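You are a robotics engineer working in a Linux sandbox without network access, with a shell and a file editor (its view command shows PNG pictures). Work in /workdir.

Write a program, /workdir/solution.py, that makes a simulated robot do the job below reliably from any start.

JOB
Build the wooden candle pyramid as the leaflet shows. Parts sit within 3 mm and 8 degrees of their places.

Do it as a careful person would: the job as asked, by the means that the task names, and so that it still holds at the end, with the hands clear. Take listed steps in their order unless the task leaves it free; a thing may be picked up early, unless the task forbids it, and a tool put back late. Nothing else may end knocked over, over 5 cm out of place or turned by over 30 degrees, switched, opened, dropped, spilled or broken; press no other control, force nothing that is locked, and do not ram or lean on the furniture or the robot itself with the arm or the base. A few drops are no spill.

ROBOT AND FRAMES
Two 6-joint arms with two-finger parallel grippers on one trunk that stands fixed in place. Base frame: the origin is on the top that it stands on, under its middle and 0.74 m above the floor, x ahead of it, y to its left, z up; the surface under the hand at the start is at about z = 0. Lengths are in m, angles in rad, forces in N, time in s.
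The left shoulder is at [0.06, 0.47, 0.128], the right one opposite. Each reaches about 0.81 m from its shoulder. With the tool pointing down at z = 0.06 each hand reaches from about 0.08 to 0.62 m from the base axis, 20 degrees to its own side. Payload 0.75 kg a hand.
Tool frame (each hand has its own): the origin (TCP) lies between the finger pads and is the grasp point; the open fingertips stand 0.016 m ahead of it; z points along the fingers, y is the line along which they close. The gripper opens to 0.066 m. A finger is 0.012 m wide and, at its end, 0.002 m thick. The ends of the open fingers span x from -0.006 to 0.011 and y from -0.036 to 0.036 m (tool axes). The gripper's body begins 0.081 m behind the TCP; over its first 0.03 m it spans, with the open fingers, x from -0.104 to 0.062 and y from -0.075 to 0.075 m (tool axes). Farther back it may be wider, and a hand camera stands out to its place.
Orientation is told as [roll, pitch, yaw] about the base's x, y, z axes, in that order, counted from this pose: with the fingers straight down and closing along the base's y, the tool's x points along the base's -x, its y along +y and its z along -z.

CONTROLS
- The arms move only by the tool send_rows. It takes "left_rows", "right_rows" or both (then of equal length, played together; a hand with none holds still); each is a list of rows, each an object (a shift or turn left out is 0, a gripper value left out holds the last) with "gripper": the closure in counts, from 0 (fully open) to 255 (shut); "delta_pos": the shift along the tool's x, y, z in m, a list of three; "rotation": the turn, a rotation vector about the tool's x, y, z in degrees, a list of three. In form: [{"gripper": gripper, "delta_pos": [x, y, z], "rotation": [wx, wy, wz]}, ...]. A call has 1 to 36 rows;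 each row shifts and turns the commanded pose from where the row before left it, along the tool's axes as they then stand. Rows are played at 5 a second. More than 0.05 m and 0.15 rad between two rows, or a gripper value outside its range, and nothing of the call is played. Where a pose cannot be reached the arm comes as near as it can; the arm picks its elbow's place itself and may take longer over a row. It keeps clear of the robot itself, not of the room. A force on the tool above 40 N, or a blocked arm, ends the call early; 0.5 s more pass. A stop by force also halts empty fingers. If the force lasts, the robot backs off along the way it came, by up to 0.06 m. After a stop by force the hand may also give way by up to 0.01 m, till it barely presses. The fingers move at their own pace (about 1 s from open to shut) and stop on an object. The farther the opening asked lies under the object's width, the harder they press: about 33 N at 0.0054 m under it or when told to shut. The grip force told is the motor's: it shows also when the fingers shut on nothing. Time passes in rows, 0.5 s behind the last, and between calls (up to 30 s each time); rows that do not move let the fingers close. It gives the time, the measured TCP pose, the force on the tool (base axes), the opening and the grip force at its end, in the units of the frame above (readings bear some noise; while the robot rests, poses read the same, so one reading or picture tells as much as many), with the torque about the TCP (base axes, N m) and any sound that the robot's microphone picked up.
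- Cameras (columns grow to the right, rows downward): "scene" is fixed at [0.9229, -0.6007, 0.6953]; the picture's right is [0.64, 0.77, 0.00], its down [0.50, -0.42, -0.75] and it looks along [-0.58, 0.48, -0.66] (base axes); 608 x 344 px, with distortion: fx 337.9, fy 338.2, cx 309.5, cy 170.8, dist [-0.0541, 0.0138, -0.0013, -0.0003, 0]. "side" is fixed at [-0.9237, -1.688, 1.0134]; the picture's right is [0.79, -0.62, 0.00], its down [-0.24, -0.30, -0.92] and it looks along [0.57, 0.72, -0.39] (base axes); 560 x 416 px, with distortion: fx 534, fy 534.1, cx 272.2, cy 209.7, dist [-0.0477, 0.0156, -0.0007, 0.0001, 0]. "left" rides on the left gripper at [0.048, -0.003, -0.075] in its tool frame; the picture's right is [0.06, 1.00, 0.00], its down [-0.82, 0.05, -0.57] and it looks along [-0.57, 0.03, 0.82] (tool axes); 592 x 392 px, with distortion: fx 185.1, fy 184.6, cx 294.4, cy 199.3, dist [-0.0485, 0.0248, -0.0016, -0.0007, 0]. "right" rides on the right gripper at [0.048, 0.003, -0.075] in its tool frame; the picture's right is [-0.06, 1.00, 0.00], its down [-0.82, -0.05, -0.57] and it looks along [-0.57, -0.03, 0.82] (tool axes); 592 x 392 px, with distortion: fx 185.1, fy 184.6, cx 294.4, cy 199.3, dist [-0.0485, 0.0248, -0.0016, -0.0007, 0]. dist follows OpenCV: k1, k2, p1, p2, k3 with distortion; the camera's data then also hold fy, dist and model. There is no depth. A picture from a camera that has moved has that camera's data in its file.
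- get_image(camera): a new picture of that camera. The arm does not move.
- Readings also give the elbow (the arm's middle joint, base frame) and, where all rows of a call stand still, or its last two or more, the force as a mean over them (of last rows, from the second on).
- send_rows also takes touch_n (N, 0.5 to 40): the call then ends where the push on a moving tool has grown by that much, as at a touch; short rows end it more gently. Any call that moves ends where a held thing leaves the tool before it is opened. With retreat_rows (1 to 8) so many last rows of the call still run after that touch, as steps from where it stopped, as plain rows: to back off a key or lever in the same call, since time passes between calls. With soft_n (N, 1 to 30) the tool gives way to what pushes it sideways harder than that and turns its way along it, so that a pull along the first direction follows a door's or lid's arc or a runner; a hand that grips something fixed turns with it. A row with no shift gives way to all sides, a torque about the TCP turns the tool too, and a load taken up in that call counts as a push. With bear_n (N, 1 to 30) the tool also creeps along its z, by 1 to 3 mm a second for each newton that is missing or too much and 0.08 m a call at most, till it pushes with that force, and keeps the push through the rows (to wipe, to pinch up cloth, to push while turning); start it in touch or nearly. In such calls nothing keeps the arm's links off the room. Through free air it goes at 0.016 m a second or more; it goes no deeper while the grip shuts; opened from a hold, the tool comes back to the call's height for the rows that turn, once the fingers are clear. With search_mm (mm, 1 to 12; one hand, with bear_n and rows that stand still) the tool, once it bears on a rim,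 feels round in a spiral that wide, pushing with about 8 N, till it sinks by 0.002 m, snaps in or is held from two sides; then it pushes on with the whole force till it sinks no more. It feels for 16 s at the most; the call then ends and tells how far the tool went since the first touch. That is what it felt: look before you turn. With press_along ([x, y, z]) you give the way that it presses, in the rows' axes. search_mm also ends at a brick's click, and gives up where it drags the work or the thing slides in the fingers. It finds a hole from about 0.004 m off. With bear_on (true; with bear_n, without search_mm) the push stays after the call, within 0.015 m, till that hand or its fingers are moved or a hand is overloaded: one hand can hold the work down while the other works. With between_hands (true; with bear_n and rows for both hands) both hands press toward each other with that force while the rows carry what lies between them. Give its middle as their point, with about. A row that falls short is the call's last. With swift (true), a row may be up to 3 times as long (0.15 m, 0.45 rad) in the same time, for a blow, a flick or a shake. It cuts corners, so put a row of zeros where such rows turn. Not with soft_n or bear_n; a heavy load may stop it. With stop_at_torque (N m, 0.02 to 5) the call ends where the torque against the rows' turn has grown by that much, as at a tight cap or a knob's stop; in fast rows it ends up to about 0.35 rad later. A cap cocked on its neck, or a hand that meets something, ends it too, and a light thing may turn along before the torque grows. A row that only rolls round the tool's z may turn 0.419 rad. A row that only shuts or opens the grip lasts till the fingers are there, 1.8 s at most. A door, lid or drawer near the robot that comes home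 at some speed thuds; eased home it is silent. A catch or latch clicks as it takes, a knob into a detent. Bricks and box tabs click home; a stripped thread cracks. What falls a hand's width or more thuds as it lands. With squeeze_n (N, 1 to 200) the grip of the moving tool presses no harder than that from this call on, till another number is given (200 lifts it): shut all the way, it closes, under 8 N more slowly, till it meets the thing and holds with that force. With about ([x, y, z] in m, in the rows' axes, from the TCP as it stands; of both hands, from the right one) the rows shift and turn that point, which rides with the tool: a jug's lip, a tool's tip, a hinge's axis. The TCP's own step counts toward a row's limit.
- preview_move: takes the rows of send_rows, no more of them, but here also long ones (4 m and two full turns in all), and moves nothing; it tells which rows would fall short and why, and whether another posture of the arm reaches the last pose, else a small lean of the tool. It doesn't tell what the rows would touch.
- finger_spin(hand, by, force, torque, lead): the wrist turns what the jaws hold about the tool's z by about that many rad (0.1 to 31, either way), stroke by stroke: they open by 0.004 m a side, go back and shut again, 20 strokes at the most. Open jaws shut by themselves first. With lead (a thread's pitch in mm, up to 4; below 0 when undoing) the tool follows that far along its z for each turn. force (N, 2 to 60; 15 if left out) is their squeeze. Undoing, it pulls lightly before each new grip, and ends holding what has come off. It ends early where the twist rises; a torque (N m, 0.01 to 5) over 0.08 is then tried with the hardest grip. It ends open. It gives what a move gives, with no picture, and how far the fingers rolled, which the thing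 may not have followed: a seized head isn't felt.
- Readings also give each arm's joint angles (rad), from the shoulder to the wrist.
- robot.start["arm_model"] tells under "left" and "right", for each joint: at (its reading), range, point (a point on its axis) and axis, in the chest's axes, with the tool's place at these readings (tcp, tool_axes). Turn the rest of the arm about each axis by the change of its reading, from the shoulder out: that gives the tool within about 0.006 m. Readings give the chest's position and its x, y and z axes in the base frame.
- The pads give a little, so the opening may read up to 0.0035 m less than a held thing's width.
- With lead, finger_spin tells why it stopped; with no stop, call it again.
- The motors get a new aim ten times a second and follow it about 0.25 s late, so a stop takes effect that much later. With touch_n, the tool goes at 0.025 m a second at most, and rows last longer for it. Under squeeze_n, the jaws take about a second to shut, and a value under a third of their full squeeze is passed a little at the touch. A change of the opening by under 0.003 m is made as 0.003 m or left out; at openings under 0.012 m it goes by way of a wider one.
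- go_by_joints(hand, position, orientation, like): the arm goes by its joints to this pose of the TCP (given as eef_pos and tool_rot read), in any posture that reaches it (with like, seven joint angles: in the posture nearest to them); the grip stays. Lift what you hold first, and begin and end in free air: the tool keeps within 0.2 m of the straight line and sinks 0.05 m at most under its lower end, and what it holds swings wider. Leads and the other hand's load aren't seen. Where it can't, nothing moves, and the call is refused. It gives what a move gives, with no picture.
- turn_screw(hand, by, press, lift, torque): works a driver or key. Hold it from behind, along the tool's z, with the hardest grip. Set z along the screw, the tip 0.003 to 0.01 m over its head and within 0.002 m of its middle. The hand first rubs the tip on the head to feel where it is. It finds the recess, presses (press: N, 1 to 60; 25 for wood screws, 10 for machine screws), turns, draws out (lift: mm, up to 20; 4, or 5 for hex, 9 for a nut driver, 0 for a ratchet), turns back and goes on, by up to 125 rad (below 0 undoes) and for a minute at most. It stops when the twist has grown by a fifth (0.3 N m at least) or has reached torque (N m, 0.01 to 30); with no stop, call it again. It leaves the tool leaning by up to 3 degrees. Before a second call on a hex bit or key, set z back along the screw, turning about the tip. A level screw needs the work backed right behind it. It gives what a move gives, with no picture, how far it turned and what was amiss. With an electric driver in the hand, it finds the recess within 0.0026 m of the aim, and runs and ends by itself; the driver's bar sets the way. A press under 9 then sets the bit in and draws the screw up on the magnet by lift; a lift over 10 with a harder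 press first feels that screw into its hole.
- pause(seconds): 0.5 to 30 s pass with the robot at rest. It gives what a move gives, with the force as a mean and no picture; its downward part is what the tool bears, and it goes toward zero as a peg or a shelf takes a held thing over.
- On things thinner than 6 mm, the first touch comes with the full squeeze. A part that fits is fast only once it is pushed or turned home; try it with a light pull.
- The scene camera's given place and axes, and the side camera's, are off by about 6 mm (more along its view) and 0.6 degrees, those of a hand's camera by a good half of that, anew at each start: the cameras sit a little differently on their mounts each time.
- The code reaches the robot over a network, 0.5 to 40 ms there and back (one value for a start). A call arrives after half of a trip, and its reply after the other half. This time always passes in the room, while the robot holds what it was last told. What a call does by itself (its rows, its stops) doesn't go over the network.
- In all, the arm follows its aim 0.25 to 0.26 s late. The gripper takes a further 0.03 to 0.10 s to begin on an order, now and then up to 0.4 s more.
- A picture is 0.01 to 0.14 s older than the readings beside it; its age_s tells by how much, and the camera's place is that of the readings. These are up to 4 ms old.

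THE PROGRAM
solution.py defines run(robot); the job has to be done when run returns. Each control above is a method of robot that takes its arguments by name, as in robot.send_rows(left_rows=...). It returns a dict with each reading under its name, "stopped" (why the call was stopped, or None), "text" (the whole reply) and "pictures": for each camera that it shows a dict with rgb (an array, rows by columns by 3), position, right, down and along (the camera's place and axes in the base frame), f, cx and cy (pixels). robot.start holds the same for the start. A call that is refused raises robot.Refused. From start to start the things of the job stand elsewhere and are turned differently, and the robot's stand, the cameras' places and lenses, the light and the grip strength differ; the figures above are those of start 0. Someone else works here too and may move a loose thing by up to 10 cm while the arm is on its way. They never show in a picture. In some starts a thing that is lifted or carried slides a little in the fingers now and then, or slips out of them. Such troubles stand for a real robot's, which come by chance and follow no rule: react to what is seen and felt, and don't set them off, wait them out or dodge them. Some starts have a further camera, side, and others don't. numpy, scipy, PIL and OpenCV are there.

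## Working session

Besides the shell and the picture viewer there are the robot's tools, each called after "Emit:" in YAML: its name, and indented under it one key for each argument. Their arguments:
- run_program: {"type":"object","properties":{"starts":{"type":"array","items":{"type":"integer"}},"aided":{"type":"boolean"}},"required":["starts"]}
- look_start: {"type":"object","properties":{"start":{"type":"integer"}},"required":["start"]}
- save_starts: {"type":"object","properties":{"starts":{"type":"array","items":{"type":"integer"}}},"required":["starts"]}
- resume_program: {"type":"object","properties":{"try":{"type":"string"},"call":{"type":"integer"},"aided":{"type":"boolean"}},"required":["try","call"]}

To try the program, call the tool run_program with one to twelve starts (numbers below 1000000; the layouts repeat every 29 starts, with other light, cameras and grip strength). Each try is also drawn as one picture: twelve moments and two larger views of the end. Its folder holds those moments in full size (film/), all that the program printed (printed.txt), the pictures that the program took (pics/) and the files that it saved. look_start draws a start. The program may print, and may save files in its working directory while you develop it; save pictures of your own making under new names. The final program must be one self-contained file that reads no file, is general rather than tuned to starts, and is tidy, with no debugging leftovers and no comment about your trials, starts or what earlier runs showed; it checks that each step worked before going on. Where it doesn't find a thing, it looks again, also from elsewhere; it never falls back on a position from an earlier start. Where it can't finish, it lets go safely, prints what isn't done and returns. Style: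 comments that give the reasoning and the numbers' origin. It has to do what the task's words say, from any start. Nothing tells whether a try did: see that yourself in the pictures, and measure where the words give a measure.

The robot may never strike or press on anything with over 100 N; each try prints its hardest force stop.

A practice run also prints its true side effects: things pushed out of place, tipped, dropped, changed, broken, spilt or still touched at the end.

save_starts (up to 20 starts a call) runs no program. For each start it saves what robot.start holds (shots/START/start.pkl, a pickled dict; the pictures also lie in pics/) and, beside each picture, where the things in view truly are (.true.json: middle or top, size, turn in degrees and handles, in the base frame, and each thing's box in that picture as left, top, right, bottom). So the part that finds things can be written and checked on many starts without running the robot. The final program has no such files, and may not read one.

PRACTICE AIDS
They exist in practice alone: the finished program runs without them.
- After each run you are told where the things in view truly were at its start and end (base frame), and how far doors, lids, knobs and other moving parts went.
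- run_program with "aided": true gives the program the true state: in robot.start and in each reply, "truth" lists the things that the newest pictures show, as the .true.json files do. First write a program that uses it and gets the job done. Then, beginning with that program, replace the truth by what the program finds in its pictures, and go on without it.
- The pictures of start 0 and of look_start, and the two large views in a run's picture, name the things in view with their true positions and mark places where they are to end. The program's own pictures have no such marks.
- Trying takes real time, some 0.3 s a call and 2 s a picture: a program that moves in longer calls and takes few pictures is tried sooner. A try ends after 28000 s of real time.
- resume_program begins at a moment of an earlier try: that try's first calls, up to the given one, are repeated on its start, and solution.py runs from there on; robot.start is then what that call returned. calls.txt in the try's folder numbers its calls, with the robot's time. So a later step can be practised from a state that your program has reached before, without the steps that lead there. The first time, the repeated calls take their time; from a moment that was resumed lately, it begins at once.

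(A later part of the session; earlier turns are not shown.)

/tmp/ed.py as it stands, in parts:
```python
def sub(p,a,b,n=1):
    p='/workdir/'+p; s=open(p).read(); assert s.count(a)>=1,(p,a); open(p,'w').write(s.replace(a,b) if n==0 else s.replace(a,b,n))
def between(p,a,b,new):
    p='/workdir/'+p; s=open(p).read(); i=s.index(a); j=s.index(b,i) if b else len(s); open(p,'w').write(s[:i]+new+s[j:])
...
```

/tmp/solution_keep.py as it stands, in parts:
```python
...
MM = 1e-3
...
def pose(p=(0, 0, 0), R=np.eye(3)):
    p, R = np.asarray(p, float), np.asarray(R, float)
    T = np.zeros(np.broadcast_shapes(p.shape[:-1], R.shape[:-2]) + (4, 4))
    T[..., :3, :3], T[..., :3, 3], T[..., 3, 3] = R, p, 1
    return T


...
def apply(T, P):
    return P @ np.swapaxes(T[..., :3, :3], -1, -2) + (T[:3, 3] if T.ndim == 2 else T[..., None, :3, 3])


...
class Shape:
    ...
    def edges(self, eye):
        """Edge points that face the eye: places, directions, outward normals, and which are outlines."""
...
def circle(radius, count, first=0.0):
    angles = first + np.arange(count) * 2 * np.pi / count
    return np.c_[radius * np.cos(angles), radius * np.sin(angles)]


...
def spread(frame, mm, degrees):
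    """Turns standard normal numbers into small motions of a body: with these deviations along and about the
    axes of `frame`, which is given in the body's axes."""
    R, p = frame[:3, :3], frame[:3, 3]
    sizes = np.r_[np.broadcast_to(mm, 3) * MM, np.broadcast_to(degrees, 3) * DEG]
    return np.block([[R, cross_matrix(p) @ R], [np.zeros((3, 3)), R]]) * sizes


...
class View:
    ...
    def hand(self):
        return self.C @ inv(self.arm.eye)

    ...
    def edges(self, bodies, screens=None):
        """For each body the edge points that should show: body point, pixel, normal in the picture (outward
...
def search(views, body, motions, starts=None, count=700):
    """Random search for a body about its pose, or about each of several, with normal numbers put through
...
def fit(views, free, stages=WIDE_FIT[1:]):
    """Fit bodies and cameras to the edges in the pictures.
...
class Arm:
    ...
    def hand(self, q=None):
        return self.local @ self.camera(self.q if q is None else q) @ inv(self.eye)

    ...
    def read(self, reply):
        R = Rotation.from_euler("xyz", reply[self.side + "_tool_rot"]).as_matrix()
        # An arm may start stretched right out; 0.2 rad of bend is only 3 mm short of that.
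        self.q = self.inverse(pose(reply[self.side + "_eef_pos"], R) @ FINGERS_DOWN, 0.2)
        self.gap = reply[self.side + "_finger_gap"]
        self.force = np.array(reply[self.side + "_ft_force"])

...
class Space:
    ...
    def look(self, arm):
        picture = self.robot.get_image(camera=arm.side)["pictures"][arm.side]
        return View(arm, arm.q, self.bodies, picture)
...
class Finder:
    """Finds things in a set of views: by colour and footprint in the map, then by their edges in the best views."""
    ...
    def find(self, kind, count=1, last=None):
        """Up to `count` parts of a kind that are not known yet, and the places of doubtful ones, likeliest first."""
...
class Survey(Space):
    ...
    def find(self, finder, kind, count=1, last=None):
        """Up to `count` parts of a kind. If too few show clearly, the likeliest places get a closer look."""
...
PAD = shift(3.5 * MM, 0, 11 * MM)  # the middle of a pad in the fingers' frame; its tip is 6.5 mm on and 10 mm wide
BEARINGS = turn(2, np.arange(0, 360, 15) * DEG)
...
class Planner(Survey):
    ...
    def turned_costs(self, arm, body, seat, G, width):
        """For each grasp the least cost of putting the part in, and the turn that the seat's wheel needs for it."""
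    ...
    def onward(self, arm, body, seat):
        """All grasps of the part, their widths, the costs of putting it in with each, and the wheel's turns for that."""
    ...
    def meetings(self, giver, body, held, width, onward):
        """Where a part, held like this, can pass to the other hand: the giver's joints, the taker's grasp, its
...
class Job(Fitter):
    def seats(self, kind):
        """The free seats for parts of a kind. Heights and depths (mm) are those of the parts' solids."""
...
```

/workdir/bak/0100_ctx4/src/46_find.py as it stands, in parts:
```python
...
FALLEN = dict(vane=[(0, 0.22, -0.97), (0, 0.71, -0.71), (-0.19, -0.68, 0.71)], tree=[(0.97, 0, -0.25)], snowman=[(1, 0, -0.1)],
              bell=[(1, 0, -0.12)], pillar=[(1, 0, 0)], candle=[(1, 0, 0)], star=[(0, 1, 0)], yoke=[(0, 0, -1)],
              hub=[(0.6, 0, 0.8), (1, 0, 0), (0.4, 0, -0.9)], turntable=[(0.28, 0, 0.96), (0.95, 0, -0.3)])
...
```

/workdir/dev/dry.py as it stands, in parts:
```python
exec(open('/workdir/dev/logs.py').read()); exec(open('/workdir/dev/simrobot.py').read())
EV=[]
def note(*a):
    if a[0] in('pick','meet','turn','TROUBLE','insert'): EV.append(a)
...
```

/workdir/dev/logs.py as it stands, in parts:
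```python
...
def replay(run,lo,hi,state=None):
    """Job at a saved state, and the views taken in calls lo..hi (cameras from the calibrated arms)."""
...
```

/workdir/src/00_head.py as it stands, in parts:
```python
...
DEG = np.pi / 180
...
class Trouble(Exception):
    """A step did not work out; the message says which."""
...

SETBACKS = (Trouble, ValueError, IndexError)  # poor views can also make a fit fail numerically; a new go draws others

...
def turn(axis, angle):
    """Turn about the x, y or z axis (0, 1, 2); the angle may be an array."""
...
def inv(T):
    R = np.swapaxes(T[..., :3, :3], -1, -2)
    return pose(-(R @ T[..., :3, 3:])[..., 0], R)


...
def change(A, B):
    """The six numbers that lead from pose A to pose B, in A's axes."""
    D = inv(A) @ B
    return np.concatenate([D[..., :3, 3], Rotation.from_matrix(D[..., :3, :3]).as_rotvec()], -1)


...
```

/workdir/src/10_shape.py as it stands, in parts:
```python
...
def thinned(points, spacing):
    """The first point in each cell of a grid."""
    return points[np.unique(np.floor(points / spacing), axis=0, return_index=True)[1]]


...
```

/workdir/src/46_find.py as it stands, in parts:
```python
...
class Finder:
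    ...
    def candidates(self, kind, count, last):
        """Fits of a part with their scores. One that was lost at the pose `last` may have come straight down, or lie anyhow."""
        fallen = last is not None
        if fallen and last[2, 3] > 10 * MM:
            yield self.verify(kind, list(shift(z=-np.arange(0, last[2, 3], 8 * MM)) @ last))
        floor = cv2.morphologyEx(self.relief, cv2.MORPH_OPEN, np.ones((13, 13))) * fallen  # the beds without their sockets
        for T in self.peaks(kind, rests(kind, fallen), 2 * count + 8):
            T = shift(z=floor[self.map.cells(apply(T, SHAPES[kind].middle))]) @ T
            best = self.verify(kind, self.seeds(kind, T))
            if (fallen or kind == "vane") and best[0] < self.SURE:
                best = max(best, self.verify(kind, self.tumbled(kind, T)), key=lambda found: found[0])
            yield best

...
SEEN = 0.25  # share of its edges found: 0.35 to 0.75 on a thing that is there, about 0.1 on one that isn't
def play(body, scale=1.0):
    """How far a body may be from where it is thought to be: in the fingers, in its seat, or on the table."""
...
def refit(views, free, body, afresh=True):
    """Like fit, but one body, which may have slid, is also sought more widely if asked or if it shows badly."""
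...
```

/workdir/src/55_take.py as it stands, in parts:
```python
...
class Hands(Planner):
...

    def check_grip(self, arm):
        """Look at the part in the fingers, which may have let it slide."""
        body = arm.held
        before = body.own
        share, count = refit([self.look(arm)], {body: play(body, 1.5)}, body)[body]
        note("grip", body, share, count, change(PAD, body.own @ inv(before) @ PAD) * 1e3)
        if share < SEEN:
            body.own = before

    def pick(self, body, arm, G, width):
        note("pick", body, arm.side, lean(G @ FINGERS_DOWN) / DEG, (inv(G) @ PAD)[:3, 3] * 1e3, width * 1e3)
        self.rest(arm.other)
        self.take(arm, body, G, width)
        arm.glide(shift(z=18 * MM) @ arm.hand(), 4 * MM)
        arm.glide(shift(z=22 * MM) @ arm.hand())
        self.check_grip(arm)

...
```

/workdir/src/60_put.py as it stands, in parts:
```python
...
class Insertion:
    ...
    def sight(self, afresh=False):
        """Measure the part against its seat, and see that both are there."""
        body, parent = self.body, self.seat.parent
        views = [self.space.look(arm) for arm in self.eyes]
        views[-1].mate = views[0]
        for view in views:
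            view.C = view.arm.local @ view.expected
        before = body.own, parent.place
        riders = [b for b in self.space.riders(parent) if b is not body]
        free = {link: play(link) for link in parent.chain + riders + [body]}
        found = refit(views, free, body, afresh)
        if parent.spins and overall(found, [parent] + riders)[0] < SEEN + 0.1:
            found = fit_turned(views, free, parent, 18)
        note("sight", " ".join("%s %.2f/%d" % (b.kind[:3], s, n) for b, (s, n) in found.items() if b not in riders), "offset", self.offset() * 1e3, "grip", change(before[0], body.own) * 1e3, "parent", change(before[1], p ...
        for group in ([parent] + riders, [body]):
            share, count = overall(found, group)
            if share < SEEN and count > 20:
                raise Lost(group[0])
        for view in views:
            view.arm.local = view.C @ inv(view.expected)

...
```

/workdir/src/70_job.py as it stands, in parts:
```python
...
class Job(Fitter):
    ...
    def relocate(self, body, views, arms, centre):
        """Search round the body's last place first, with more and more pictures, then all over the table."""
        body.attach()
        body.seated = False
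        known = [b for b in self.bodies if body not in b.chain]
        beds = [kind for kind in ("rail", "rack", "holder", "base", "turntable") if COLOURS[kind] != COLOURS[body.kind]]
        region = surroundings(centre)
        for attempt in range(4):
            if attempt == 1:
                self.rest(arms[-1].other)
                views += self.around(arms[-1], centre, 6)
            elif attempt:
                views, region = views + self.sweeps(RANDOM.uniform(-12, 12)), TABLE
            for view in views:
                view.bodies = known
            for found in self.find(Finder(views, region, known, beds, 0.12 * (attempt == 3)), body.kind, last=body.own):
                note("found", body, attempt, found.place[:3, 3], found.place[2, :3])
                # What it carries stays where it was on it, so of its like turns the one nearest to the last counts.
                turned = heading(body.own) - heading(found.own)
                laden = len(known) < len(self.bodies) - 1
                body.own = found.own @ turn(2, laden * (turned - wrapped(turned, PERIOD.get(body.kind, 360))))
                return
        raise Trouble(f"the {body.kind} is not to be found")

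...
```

```bash
cd /workdir; cat /tmp/ed.py | head -30; python3 - <<'E'
exec(open('/tmp/ed.py').read())
between('src/55_take.py','    def check_grip(self, arm):','    def pick(self, body, arm, G, width):','''    def check_grip(self, arm):
        """Look at the part in the fingers, which may have let it slide, or swing round between their pads."""
        body, views = arm.held, [self.look(arm)]
        before, free = body.own, {body: play(body, 1.5)}
        share, count = refit(views, free, body)[body]
        if share < SEEN:
            search(views, body, play(body, 3.5), list(PAD @ BEARINGS[:, [0, 2, 1, 3]][:, :, [0, 2, 1, 3]] @ inv(PAD) @ before))
            share, count = refit(views, {body: play(body, 1.5)}, body)[body]
            if share < SEEN + 0.15 or count < 20:
                body.own = before
        note("grip", body, share, count, change(PAD, body.own @ inv(before) @ PAD) * 1e3)
        if np.linalg.norm(change(before, body.own)[3:]) > 20 * DEG:
            raise Trouble(f"the {body.kind} has swung round in the fingers")

''')
sub('src/55_take.py','list(PAD @ BEARINGS[:, [0, 2, 1, 3]][:, :, [0, 2, 1, 3]] @ inv(PAD) @ before)','list(PAD @ turn(1, np.arange(0, 360, 10) * DEG) @ inv(PAD) @ before)')
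sub('src/55_take.py','''        before, free = body.own, {body: play(body, 1.5)}
        share, count = refit(views, free, body)[body]
''','''        before = body.own
        share, count = refit(views, {body: play(body, 1.5)}, body)[body]
''')
sub('src/46_find.py','''        fallen = last is not None
''','''        fallen = last is not None and kind in FALLEN
''')
sub('src/60_put.py','for group in ([parent] + riders, [body]):','for group in ([body], [parent] + riders):')
sub('src/00_head.py','SETBACKS = (Trouble, ValueError, IndexError)','SETBACKS = (Trouble, ValueError, LookupError)')
E
grep -n "^def between" -A8 /tmp/ed.py; sed -n '/def check_grip/,/def pick/p' src/55_take.py; ./mk >/dev/null; cat > /tmp/t23.py <<'E'
exec(open('/workdir/dev/logs.py').read())
import time
run='041_start141'
S,V=replay(run,530,560,541)
S0,_=replay(run,530,540,514)
arm=S.arms[0]; y=arm.held; before=y.own
v=[v for v in V if v.n==536][0]
S.look=lambda arm: v
for k in range(3):
    y.own=before; t=time.time()
    try: S.check_grip(arm)
    except Trouble as e: print(e)
    print(time.time()-t, change(PAD,y.own@inv(before)@PAD)*[1e3,1e3,1e3,57.3,57.3,57.3], fit([v],{y:play(y)}))
seat,=S.seats('yoke')
arm.local=np.eye(4); S.arms[1].local=np.eye(4)
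t=time.time(); print('insert',S.turned_costs(arm,y,seat,y.own[None],arm.width))
m=S.meetings(arm,y,y.own,arm.width,S.onward(arm.other,y,seat)); print(len(m),time.time()-t)
for q,G,w,a in m: print(np.round(arm.hand(q)[:3,3],3), np.round((arm.hand(q)@y.own)[:3,2],2))
E
python3 /tmp/t23.py
```

```text
def sub(p,a,b,n=1):
    p='/workdir/'+p; s=open(p).read(); assert s.count(a)>=1,(p,a); open(p,'w').write(s.replace(a,b) if n==0 else s.replace(a,b,n))
def between(p,a,b,new):
    p='/workdir/'+p; s=open(p).read(); i=s.index(a); j=s.index(b,i) if b else len(s); open(p,'w').write(s[:i]+new+s[j:])
def app(p,t): open('/workdir/'+p,'a').write(t)
3:def between(p,a,b,new):
4-    p='/workdir/'+p; s=open(p).read(); i=s.index(a); j=s.index(b,i) if b else len(s); open(p,'w').write(s[:i]+new+s[j:])
5-def app(p,t): open('/workdir/'+p,'a').write(t)
    def check_grip(self, arm):
        """Look at the part in the fingers, which may have let it slide, or swing round between their pads."""
        body, views = arm.held, [self.look(arm)]
        before = body.own
        share, count = refit(views, {body: play(body, 1.5)}, body)[body]
        if share < SEEN:
            search(views, body, play(body, 3.5), list(PAD @ turn(1, np.arange(0, 360, 10) * DEG) @ inv(PAD) @ before))
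            share, count = refit(views, {body: play(body, 1.5)}, body)[body]
            if share < SEEN + 0.15 or count < 20:
                body.own = before
        note("grip", body, share, count, change(PAD, body.own @ inv(before) @ PAD) * 1e3)
        if np.linalg.norm(change(before, body.own)[3:]) > 20 * DEG:
            raise Trouble(f"the {body.kind} has swung round in the fingers")

    def pick(self, body, arm, G, width):
0.67311692237854 [ 0. -0. -0.  0.  0.  0.] {<__main__.Body object at 0x7f3c825ad010>: (np.float64(0.13915771259995732), np.float64(120.22223886484963))}
0.6447267532348633 [ 0. -0. -0.  0.  0.  0.] {<__main__.Body object at 0x7f3c825ad010>: (np.float64(0.13915771259995732), np.float64(120.22223886484963))}
0.6234288215637207 [ 0. -0. -0.  0.  0.  0.] {<__main__.Body object at 0x7f3c825ad010>: (np.float64(0.13915771259995732), np.float64(120.22223886484963))}
insert (array([1.08]), array([0.]))
3 0.14036250114440918
[ 0.21 -0.1   0.14] [0.66 0.47 0.58]
[ 0.25 -0.15  0.14] [0.33 0.45 0.83]
[0.12 0.16 0.21] [0.57 0.24 0.79]
```

```bash
cd /workdir; cat >> /tmp/t23.py <<'E'
y.own=before
R=search([v],y,play(y,3.5),list(PAD @ turn(1, np.arange(0, 360, 10) * DEG) @ inv(PAD) @ before))
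for s,T in R[:6]:
    y.own=T; f=fit([v],{y:play(y,1.5)})[y]
    print('%.2f'%s, np.round(change(PAD,y.own@inv(before)@PAD)*[1e3,1e3,1e3,57.3,57.3,57.3]), np.round(f,2))
y.own=before
R=search([v],y,spread(inv(before)@PAD,(6,0.3,6),(1,7,1)),list(PAD @ turn(1, np.arange(0, 360, 15) * DEG) @ inv(PAD) @ before))
for s,T in R[:6]:
    y.own=T; f=fit([v],{y:play(y,1.5)})[y]
    print('%.2f'%s, np.round(change(PAD,y.own@inv(before)@PAD)*[1e3,1e3,1e3,57.3,57.3,57.3]), np.round(f,2))
y.own=R[0][1]
im=np.clip(v.image,0,255).astype(np.uint8)[:,:,::-1].copy(); im=cv2.resize(im,None,fx=2,fy=2)
(P,uv,n,o,w),=v.edges([y])
for u in uv: cv2.circle(im,(int(u[0]*2),int(u[1]*2)),1,(0,255,0),-1)
cv2.imwrite('/workdir/v/a.png',im)
E
python3 /tmp/t23.py | tail -12
```

```text
0.60 [ 2. -1. 11.  2. -3. -1.] [  0.18 123.28]
0.58 [ 5. -1. 11.  2. -6. -2.] [  0.18 126.15]
0.56 [ -0.   0.  -9.   1. -66.  -3.] [  0.3  119.28]
0.55 [ 6. -1.  8.  1. -3. -0.] [  0.2  125.18]
0.53 [ -0.  -1.   8.  -1. -25.   1.] [  0.21 130.81]
0.52 [  1.  -0.  -8.   1. -69.  -3.] [  0.31 118.8 ]
0.60 [ 5. -0.  9.  0. -4. -1.] [  0.18 119.52]
0.55 [ 4. -0. 12.  0. -6. -0.] [  0.18 127.6 ]
0.55 [-13.   0.  -1.   0.  21.  -0.] [ 0.17 55.53]
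0.52 [ -1.  -0.  -8.   1. -64.  -2.] [  0.32 122.23]
0.51 [  2.  -0. -15.  -1. -93.  -0.] [  0.23 114.93]
0.50 [ -0.  -0.  -8.  -1. -66.  -2.] [  0.31 122.02]
```

View /workdir/v/a.png

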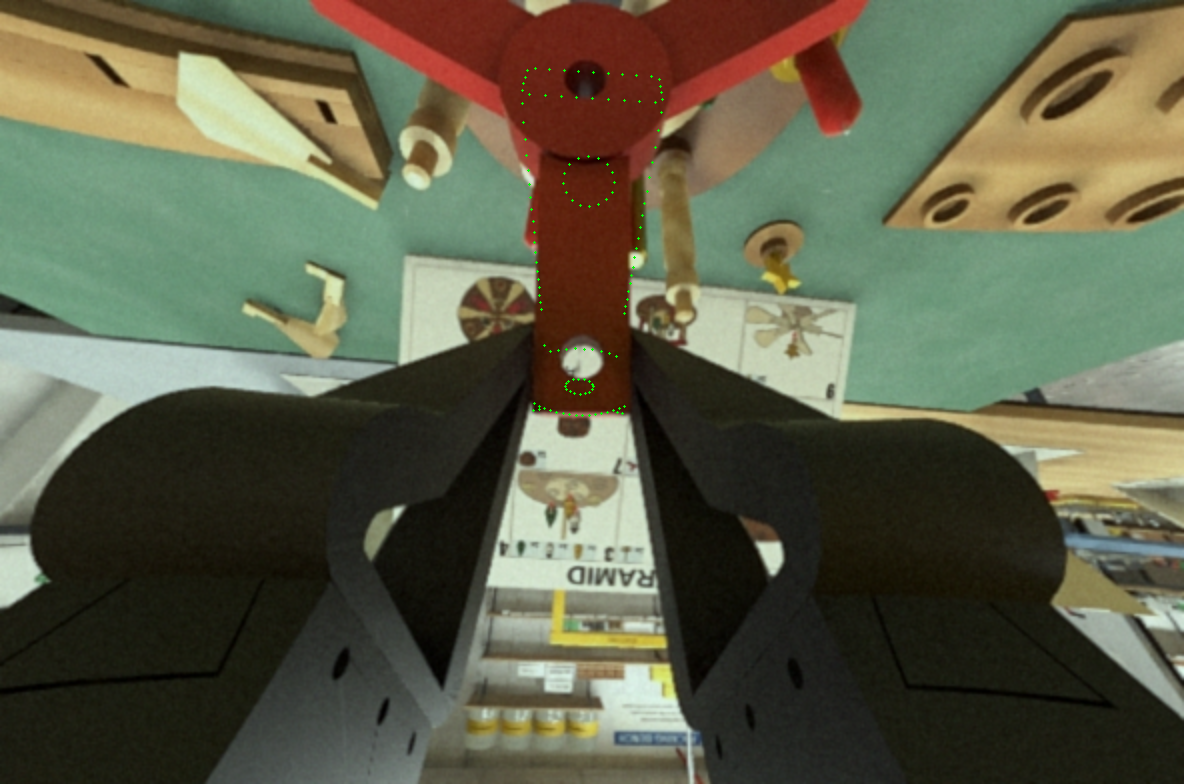

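```bash
cd /workdir; grep -n "^def thinned" -A10 src/10_shape.py; python3 - <<'E'
exec(open('/tmp/ed.py').read())
between('src/55_take.py','    def check_grip(self, arm):','    def pick(self, body, arm, G, width):','''    def check_grip(self, arm):
        """Look at the part in the fingers, which may have let it slide."""
        body, views = arm.held, [self.look(arm)]
        before = body.own
        share, count = refit(views, {body: play(body, 1.5)}, body)[body]
        note("grip", body, share, count, change(PAD, body.own @ inv(before) @ PAD) * 1e3)
        if share > SEEN:
            return
        # It may have slipped far, and hang in any turn from any of its points that pass between the pads.
        points, fits = apply(before, body.shape.skin), []
        points = thinned(points[np.abs(points[:, 1]) < arm.width / 2] * [1, 0, 1], 12 * MM)
        body.own, turns = before, PAD @ turn(1, np.arange(0, 360, 15) * DEG)
        for _, body.own in search(views, body, play(body, 4), (turns[:, None] @ pose(-points) @ before).reshape(-1, 4, 4), 150)[:8]:
            share, count = refit(views, {body: play(body, 1.5)}, body)[body]
            fits.append((share * min(count / 45, 1), body.own))
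        share, body.own = max([(SEEN + 0.15, before)] + fits, key=lambda found: found[0])
        note("swung", body, share, change(PAD, body.own @ inv(before) @ PAD) * 1e3)
        if np.linalg.norm(change(before, body.own) * [10, 10, 10, 1, 1, 1]) > 0.2:
            raise Trouble(f"the {body.kind} has slipped in the fingers")

''')
E
./mk >/dev/null; python3 - <<'E'
s=open('/tmp/t23.py').read()
s=s[:s.index("y.own=before\nR=search")]+s[s.index("im=np.clip"):]
open('/tmp/t23.py','w').write(s)
E
python3 /tmp/t23.py | cut -c1-200
```

```text
141:def thinned(points, spacing):
142-    """The first point in each cell of a grid."""
143-    return points[np.unique(np.floor(points / spacing), axis=0, return_index=True)[1]]
144-
145-
146-def circle(radius, count, first=0.0):
147-    angles = first + np.arange(count) * 2 * np.pi / count
148-    return np.c_[radius * np.cos(angles), radius * np.sin(angles)]
149-
150-
151-def prism(outline, z0, z1):
the yoke has slipped in the fingers
3.3685429096221924 [ 26.14  -1.07  19.72   1.7  109.34  -2.78] {<__main__.Body object at 0x7fded19ad1d0>: (np.float64(0.6117994243049194), np.float64(205.26642057530083))}
the yoke has slipped in the fingers
3.328287124633789 [ 26.15  -1.06  19.73   1.61 109.32  -3.01] {<__main__.Body object at 0x7fded19ad1d0>: (np.float64(0.6104169684975955), np.float64(205.26749418471786))}
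the yoke has slipped in the fingers
3.1185226440429688 [ 26.13  -1.07  19.81   1.69 109.36  -2.79] {<__main__.Body object at 0x7fded19ad1d0>: (np.float64(0.6120425778345062), np.float64(205.26631485696333))}
insert (array([inf]), array([0.]))
3 0.16237258911132812
[ 0.28 -0.1   0.23] [ 0.42 -0.81 -0.41]
[0.27 0.17 0.31] [ 0.66 -0.68 -0.32]
[ 0.28 -0.1   0.23] [ 0.42 -0.81 -0.41]
```

```bash
cd /workdir; cat cfg; ./cfg 041_start141 514 2
```

```text
#!/bin/bash
# cfg try call steps [overlay]
cd /workdir; echo "{\"try\": \"$1\", \"call\": $2, \"steps\": $3}" > dev/cfg.json; ./mk dev/dbg.py dev/rec.py dev/hooks.py ${4:-dev/x8.py}; python3 -c "import solution"
```

Emit:
resume_program:
  try: "041_start141"
  call: 514

```text
start 141: the program ran to its end; ended at 1144 s after 136 calls; force stops 0; side effects: none; picture: runs/043_start141/film.png
truly, at the start (base frame, m): pyramid base middle [0.394, 0.022, 0.016], turned 92.0 degrees; wooden pillar middle [0.416, 0.387, 0.069], turned -85.0 degrees; red candle middle [0.356, 0.382, 0.043], turned -85.0 degrees; wooden pillar middle [0.42, 0.327, 0.069], turned -85.0 degrees; red candle middle [0.361, 0.322, 0.043], turned -85.0 degrees; wooden pillar middle [0.425, 0.267, 0.069], turned -85.0 degrees; red candle middle [0.365, 0.262, 0.043], turned -85.0 degrees; pyramid turntable middle [0.576, 0.4, 0.075], turned 165.0 degrees; little fir tree middle [0.302, 0.442, 0.026], turned 167.0 degrees; little snowman middle [0.224, 0.243, 0.026], turned 54.0 degrees; little bell middle [0.294, 0.319, 0.024], turned -103.0 degrees; three-armed yoke middle [0.3, -0.185, 0.007], turned -90.0 degrees; vane hub middle [0.19, -0.356, 0.024], turned 112.0 degrees; wooden vane middle [0.154, 0.028, 0.011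], turned 21.0 degrees; wooden vane middle [0.603, -0.233, 0.011], turned -29.0 degrees; wooden vane middle [0.428, -0.148, 0.027], turned -127.0 degrees
truly, at the end (base frame, m): pyramid base middle [0.394, 0.022, 0.016], turned 92.0 degrees; wooden pillar middle [0.326, 0.019, 0.079], turned -134.0 degrees; red candle middle [0.349, 0.093, 0.053], turned -135.0 degrees; wooden pillar middle [0.425, 0.083, 0.079], turned -135.0 degrees; red candle middle [0.355, -0.052, 0.053], turned -132.0 degrees; wooden pillar middle [0.43, -0.035, 0.079], turned -89.0 degrees; red candle middle [0.476, 0.026, 0.053], turned 123.0 degrees; pyramid turntable middle [0.393, 0.022, 0.093], turned 93.0 degrees; little fir tree middle [0.377, 0.047, 0.06], turned -133.0 degrees; little snowman middle [0.38, -0.004, 0.06], turned 70.0 degrees; little bell middle [0.423, 0.023, 0.058], turned 81.0 degrees; three-armed yoke middle [0.402, 0.01, 0.131], turned -148.0 degrees; vane hub middle [0.394, 0.022, 0.176], turned 63.0 degrees; wooden vane middle [0.154, 0.028, 0.011], turned 21.0 degrees; wooden vane middle [0.603, -0.233, 0.011], turned -29.0 degrees; wooden vane middle [0.428, -0.148, 0.027], turned -127.0 degrees
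real 276 pics 32 moves 224 cpu 21 calls 650 MB 262
```

```bash
cd /workdir; ./show 043_start141 'pick|grip|swung|TROUBLE|meet|insert|SEATED|confirm|found|STOP|down!|shut' 150 2>/dev/null | head -50
```

```text
514  pick yoke left 30 [-15.0 26.0 9.9] 21.8
530  shut 20.9 21.8
533  grip yoke 0.686 119 [-0.2 0.1 -0.3 8.4 -2.2 9.5]
535  insert yoke left 1 [-1.2 0.5 1.0 0.5 1.5 -1.2]
537  grip yoke 0.16 120 [-0.0 0.0 -0.2 -3.6 -7.4 -4.2]
537  swung yoke 0.63 [25.2 0.2 16.1 -24.9 2014.8 8.8]
538  TROUBLE the yoke has slipped in the fingers
539  meet [0.256 0.155 0.234] 40
540  grip yoke 0.571 186 [-0.0 0.0 -0.1 -4.8 1.9 -1.5]
552  shut 20.9 21.8
557  grip yoke 0.673 101 [0.2 -0.0 1.3 -0.2 -7.4 -3.1]
559  insert yoke right 1.1 [1.2 0.6 0.9 -0.7 1.4 1.3]
561  grip yoke 0.804 99.8 [0.3 0.1 0.4 1.7 66.7 5.0]
565  sight bas 0.55/281 yok 0.76/167 offset [-0.8 -1.5 54.9 -1.2 3.1 -2.4] grip [0.0 -0.1 0.0 0.3 2.0 -1.3] parent [-0.2 -0.7 -0.0 -4.1 -1.8 3.9]
569  sight bas 0.53/269 yok 0.72/187 offset [-0.1 -0.5 47.2 1.6 3.9 2.0] grip [-0.0 0.0 -0.0 0.6 1.7 0.3] parent [-0.1 -0.0 0.1 0.3 -0.6 -0.3]
576  sight bas 0.54/258 yok 0.72/258 offset [1.1 -1.7 18.4 -3.8 -1.2 2.8] grip [0.0 0.0 0.0 -1.0 -2.5 -0.1] parent [0.0 -0.1 0.1 0.6 -1.0 -2.1]
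581  sight bas 0.55/257 yok 0.74/262 offset [0.3 -0.6 14.3 -2.8 1.5 1.8] grip [-0.0 -0.1 -0.0 -1.3 -0.4 0.1] parent [0.2 -0.1 -0.3 0.5 0.2 -0.7]
586  sight bas 0.55/282 yok 0.72/258 offset [-1.5 0.2 0.2 1.6 2.8 0.2] grip [-0.0 -0.0 0.0 0.4 1.2 -0.1] parent [-0.2 -0.1 0.2 -0.3 -0.1 0.5]
591  sight bas 0.59/316 yok 0.69/377 offset [-1.1 0.3 0.0 2.1 -0.6 1.5] grip [0.3 0.0 -0.2 -1.8 -4.1 1.4] parent [-0.1 0.3 -0.1 0.9 -0.8 -0.0]
591  SEATED yoke [-1.1 0.3 0.0 2.1 -0.6 1.5]
591  pick hub right 40 [0.0 -0.0 26.7] 62
595  TROUBLE the hub is not where it was
609  confirm hub 0.0394 415
609  found hub 0 [0.248 -0.405 0.001] [0.0 -0.0 1.0]
609  pick hub right 40 [0.0 0.0 26.7] 62
621  shut 60.7 62
624  grip hub 0.743 177 [0.6 -0.0 -0.5 -0.0 -0.5 -4.8]
626  insert hub right 0.713 [0.9 0.4 1.2 0.1 0.9 -0.2]
628  grip hub 0.718 179 [0.4 0.1 0.9 -65.8 -2.5 -77.9]
632  sight tur 0.60/192 bas 0.53/101 hub 0.72/263 offset [0.3 -0.7 28.1 2.0 -0.6 -1.7] grip [0.0 -0.0 0.0 1.4 -1.2 0.1] parent [-0.8 -0.2 -0.0 -1.6 2.
637  sight tur 0.61/193 bas 0.55/103 hub 0.70/261 offset [0.4 -1.1 19.0 -0.1 -0.7 -7.0] grip [-0.1 -0.1 0.0 -0.2 0.8 -0.3] parent [-0.1 -0.1 -0.1 -1.9
645  sight tur 0.66/215 bas 0.54/159 hub 0.67/272 offset [-0.0 0.1 0.3 4.8 -6.6 -2.1] grip [-0.0 -0.1 0.0 1.2 0.1 -0.4] parent [0.1 -0.0 0.1 0.6 4.3 0
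650  sight tur 0.65/213 bas 0.49/139 hub 0.70/279 offset [-0.2 0.2 0.3 0.5 -1.3 0.9] grip [0.3 0.0 -0.0 -3.2 3.9 4.1] parent [-0.1 -0.1 -0.2 -0.3 -1.5
650  SEATED hub [-0.2 0.2 0.3 0.5 -1.3 0.9]
```

```bash
cd /workdir; ./cfg 041_start141 541 1
```

```text
(no output)
```

Emit:
resume_program:
  try: "041_start141"
  call: 541

```text
start 141: the program crashed; ended at 958 s after 0 calls; force stops 0; side effects: cp yoke is still touched; picture: runs/044_start141/film.png
truly, at the start (base frame, m): pyramid base middle [0.394, 0.022, 0.016], turned 92.0 degrees; wooden pillar middle [0.416, 0.387, 0.069], turned -85.0 degrees; red candle middle [0.356, 0.382, 0.043], turned -85.0 degrees; wooden pillar middle [0.42, 0.327, 0.069], turned -85.0 degrees; red candle middle [0.361, 0.322, 0.043], turned -85.0 degrees; wooden pillar middle [0.425, 0.267, 0.069], turned -85.0 degrees; red candle middle [0.365, 0.262, 0.043], turned -85.0 degrees; pyramid turntable middle [0.576, 0.4, 0.075], turned 165.0 degrees; little fir tree middle [0.302, 0.442, 0.026], turned 167.0 degrees; little snowman middle [0.224, 0.243, 0.026], turned 54.0 degrees; little bell middle [0.294, 0.319, 0.024], turned -103.0 degrees; three-armed yoke middle [0.3, -0.185, 0.007], turned -90.0 degrees; vane hub middle [0.19, -0.356, 0.024], turned 112.0 degrees; wooden vane middle [0.154, 0.028, 0.011], turned 21.0 degrees; wooden vane middle [0.603, -0.233, 0.011], turned -29.0 degrees; wooden vane middle [0.428, -0.148, 0.027], turned -127.0 degrees
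truly, at the end (base frame, m): pyramid base middle [0.358, 0.034, 0.016], turned 62.0 degrees; wooden pillar middle [0.298, 0.065, 0.079], turned -167.0 degrees; red candle middle [0.354, 0.117, 0.053], turned -165.0 degrees; wooden pillar middle [0.415, 0.07, 0.079], turned -165.0 degrees; red candle middle [0.288, -0.01, 0.053], turned -159.0 degrees; wooden pillar middle [0.361, -0.034, 0.079], turned -118.0 degrees; red candle middle [0.432, -0.004, 0.053], turned 90.0 degrees; pyramid turntable middle [0.357, 0.034, 0.093], turned 63.0 degrees; little fir tree middle [0.355, 0.064, 0.06], turned -162.0 degrees; little snowman middle [0.332, 0.017, 0.06], turned 40.0 degrees; little bell middle [0.384, 0.02, 0.058], turned 52.0 degrees; three-armed yoke middle [0.331, 0.03, 0.134], turned -114.0 degrees; vane hub middle [0.19, -0.356, 0.024], turned 112.0 degrees; wooden vane middle [0.154, 0.028, 0.011], turned 21.0 degrees; wooden vane middle [0.603, -0.233, 0.011], turned -29.0 degrees; wooden vane middle [0.428, -0.148, 0.027], turned -127.0 degrees
le or directory: '/workdir/runs/041_start141/state_541.pkl'

Traceback (most recent call last):
  File "solution.py", line 2580, in run
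    finish(REC[0])
    ~~~~~~^^^^^^^^
  File "solution.py", line 2567, in finish
    print('real', round(time.time() - robot.t0), 'pics', round(robot.tp), 'moves', round(robot.tm), 'cpu', round(time.process_time()), 'calls', robot.n, 'MB', __import__('resource').getrusage(0).ru_maxrss // 1024)
                                      ^^^^^^^^
AttributeError: 'NoneType' object has no attribute 't0'
```

```bash
cd /workdir; ./show 044_start141 'pick|grip |swung|TROUBLE|meet|insert|SEATED|confirm|found|STOP|down!|shut|find|audit' 130 2>/dev/null | head -50
```

```text
(no output)
```

```bash
cd /workdir; cp runs/041_start141/trouble_541.pkl runs/041_start141/state_541.pkl; grep -n "state_" dev/*.py | cut -c1-200
```

```text
dev/dry.py:27:    fs=sorted(glob.glob(f'/workdir/runs/{run}/state_*.pkl'),key=lambda f:int(f.split('_')[-1][:-4]))
dev/dry.py:28:    st=pickle.load(open(fs[0] if call is None else f'/workdir/runs/{run}/state_{call}.pkl','rb'))
dev/hooks.py:21:        st = pickle.load(open('/workdir/runs/%s/state_%d.pkl' % (cfg['try'], cfg['call']), 'rb')); now = robot.start
dev/rec.py:50:    st = get_state(S); pickle.dump(st, open('state_%d.pkl' % st['n'], 'wb')); note('CHECKPOINT', name)
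```

Emit:
resume_program:
  try: "041_start141"
  call: 541

```text
start 141: the program ran to its end; ended at 1198 s after 109 calls; force stops 0; side effects: none; picture: runs/045_start141/film.png
truly, at the start (base frame, m): pyramid base middle [0.394, 0.022, 0.016], turned 92.0 degrees; wooden pillar middle [0.416, 0.387, 0.069], turned -85.0 degrees; red candle middle [0.356, 0.382, 0.043], turned -85.0 degrees; wooden pillar middle [0.42, 0.327, 0.069], turned -85.0 degrees; red candle middle [0.361, 0.322, 0.043], turned -85.0 degrees; wooden pillar middle [0.425, 0.267, 0.069], turned -85.0 degrees; red candle middle [0.365, 0.262, 0.043], turned -85.0 degrees; pyramid turntable middle [0.576, 0.4, 0.075], turned 165.0 degrees; little fir tree middle [0.302, 0.442, 0.026], turned 167.0 degrees; little snowman middle [0.224, 0.243, 0.026], turned 54.0 degrees; little bell middle [0.294, 0.319, 0.024], turned -103.0 degrees; three-armed yoke middle [0.3, -0.185, 0.007], turned -90.0 degrees; vane hub middle [0.19, -0.356, 0.024], turned 112.0 degrees; wooden vane middle [0.154, 0.028, 0.011], turned 21.0 degrees; wooden vane middle [0.603, -0.233, 0.011], turned -29.0 degrees; wooden vane middle [0.428, -0.148, 0.027], turned -127.0 degrees
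truly, at the end (base frame, m): pyramid base middle [0.358, 0.034, 0.016], turned 62.0 degrees; wooden pillar middle [0.297, 0.066, 0.079], turned -168.0 degrees; red candle middle [0.354, 0.117, 0.053], turned -165.0 degrees; wooden pillar middle [0.415, 0.07, 0.079], turned -165.0 degrees; red candle middle [0.288, -0.01, 0.053], turned -159.0 degrees; wooden pillar middle [0.361, -0.034, 0.079], turned -118.0 degrees; red candle middle [0.432, -0.004, 0.053], turned 90.0 degrees; pyramid turntable middle [0.357, 0.034, 0.093], turned 63.0 degrees; little fir tree middle [0.355, 0.064, 0.06], turned -162.0 degrees; little snowman middle [0.332, 0.017, 0.06], turned 40.0 degrees; little bell middle [0.384, 0.02, 0.058], turned 52.0 degrees; three-armed yoke middle [0.371, 0.043, 0.131], turned -57.0 degrees; vane hub middle [0.19, -0.356, 0.024], turned 112.0 degrees; wooden vane middle [0.154, 0.028, 0.011], turned 21.0 degrees; wooden vane middle [0.603, -0.233, 0.011], turned -29.0 degrees; wooden vane middle [0.428, -0.148, 0.027], turned -127.0 degrees
real 348 pics 46 moves 246 cpu 54 calls 650 MB 355
```

```bash
cd /workdir; ./show 045_start141 'pick|grip [a-z]|swung|TROUBLE|meet|insert|SEATED|confirm|found|STOP|down!|shut|find|audit' 130 2>/dev/null | head -50
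```

```text
543  audit bas 0.15/49
543  confirm base 0.154 49.6
543  TROUBLE the base is not where it was
556  confirm base 0.136 499
556  find base 1 [0.359 0.036 0.000]
556  find base 0.192 [0.326 -0.010 0.000]
556  find base 0.196 [0.395 -0.031 -0.000]
556  find base 0.19 [0.298 0.027 -0.000]
556  find base 0.181 [0.371 -0.098 -0.000]
556  find base 0.159 [0.260 -0.014 -0.000]
556  find base 0.11 [0.251 0.092 0.000]
556  find base 0.174 [0.403 -0.192 0.000]
556  find base 0.259 [0.474 -0.176 0.000]
556  find base 0.194 [0.433 -0.112 0.000]
556  find base 1.01 [0.359 0.036 -0.000]
556  find base 0.233 [0.331 -0.008 0.000]
556  find base 0.228 [0.396 -0.037 0.000]
556  find base 0.196 [0.294 0.034 -0.001]
556  find base 0.153 [0.365 -0.095 0.000]
556  find base 0.197 [0.429 -0.113 -0.000]
556  find base 0.143 [0.262 -0.014 0.000]
556  find base 0.225 [0.410 -0.186 -0.000]
556  find base 0.275 [0.474 -0.176 -0.000]
556  find base 0.157 [0.250 0.094 -0.000]
575  find base 0.973 [0.359 0.035 0.000]
575  find base 0.224 [0.326 -0.011 0.000]
575  find base 0.219 [0.386 0.303 -0.000]
575  find base 0.219 [0.400 -0.054 -0.000]
575  find base 0.173 [0.295 0.033 0.000]
575  find base 0.183 [0.426 -0.202 -0.001]
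575  find base 0.193 [0.362 -0.092 -0.000]
575  find base 0.13 [0.261 -0.019 -0.000]
575  find base 0.105 [0.247 0.091 -0.000]
575  find base 0.139 [0.424 -0.282 0.000]
594  find base 1.01 [0.359 0.035 0.000]
594  find base 0.148 [0.319 -0.022 -0.000]
594  find base 0.245 [0.400 0.302 0.000]
594  find base 0.223 [0.401 -0.052 -0.000]
594  find base 0.169 [0.291 0.031 -0.000]
594  find base 0.16 [0.422 -0.204 -0.000]
594  find base 0.163 [0.264 -0.015 -0.000]
594  find base 0.118 [0.254 0.094 0.000]
594  find base 0.222 [0.340 0.262 0.000]
594  find base 0.243 [0.416 0.017 0.000]
594  found base 3 [0.359 0.035 0.000] [-0.0 0.0 1.0]
596  audit bas 0.42/50
597  insert yoke left 0.852 [-1.1 0.2 1.5 0.4 1.1 -0.8]
599  grip yoke 0.155 119 [-0.1 -0.0 0.9 -2.7 -3.4 -6.4]
599  swung yoke 0.642 [28.1 -0.1 17.5 -9.3 1984.4 -20.3]
600  TROUBLE the yoke has slipped in the fingers
```

```bash
cd /workdir; python3 - <<'E'
exec(open('/tmp/ed.py').read())
sub('src/70_job.py','''            for found in self.find(Finder(views, region, known, beds, 0.12 * (attempt == 3)), body.kind, last=body.own):
''','''            slack = 0.3 if body is self.base else 0.12 * (attempt == 3)  # what the base carries hides much of it
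            for found in self.find(Finder(views, region, known, beds, slack), body.kind, last=body.own):
''')
E
cat /tmp/t21.py; grep -h "turned\| turn " runs/041_*/notes.txt | tail -40 | cut -c1-70 | paste - - | column -t | tail -22
```

```text
exec(open('/workdir/dev/logs.py').read())
T={128:(-149,-26),129:(-157,24),130:(-149,60),131:(-141,-22),132:(70,69),133:(79,-55),134:(73,-43),135:(78,175),136:(-141,56)}
for s,(a,h) in T.items():
    run=f'040_start{s}'; out=[];hub=[]
    for n,f in states(run).items():
        st=pickle.load(open(f,'rb')); B=st['bodies']
        def place(i): return (place(B[i][2]) if B[i][2] is not None else np.eye(4))@B[i][1]
        k={b[0]:i for i,b in enumerate(B)}; done=sum(b[4]['seated'] for b in B)
        if done in(1,2,3,4,11,12,19): out.append('%d:%.0f'%(done,(heading(place(k['turntable']))/DEG-(a-90)+60)%120-60))
        if done>=12: hub.append('%.1f'%((heading(place(k['hub']))/DEG-h+30)%60-30))
    print(s,'turntable-final',*out,'| hub-final',*hub)bash: column: command not found
```

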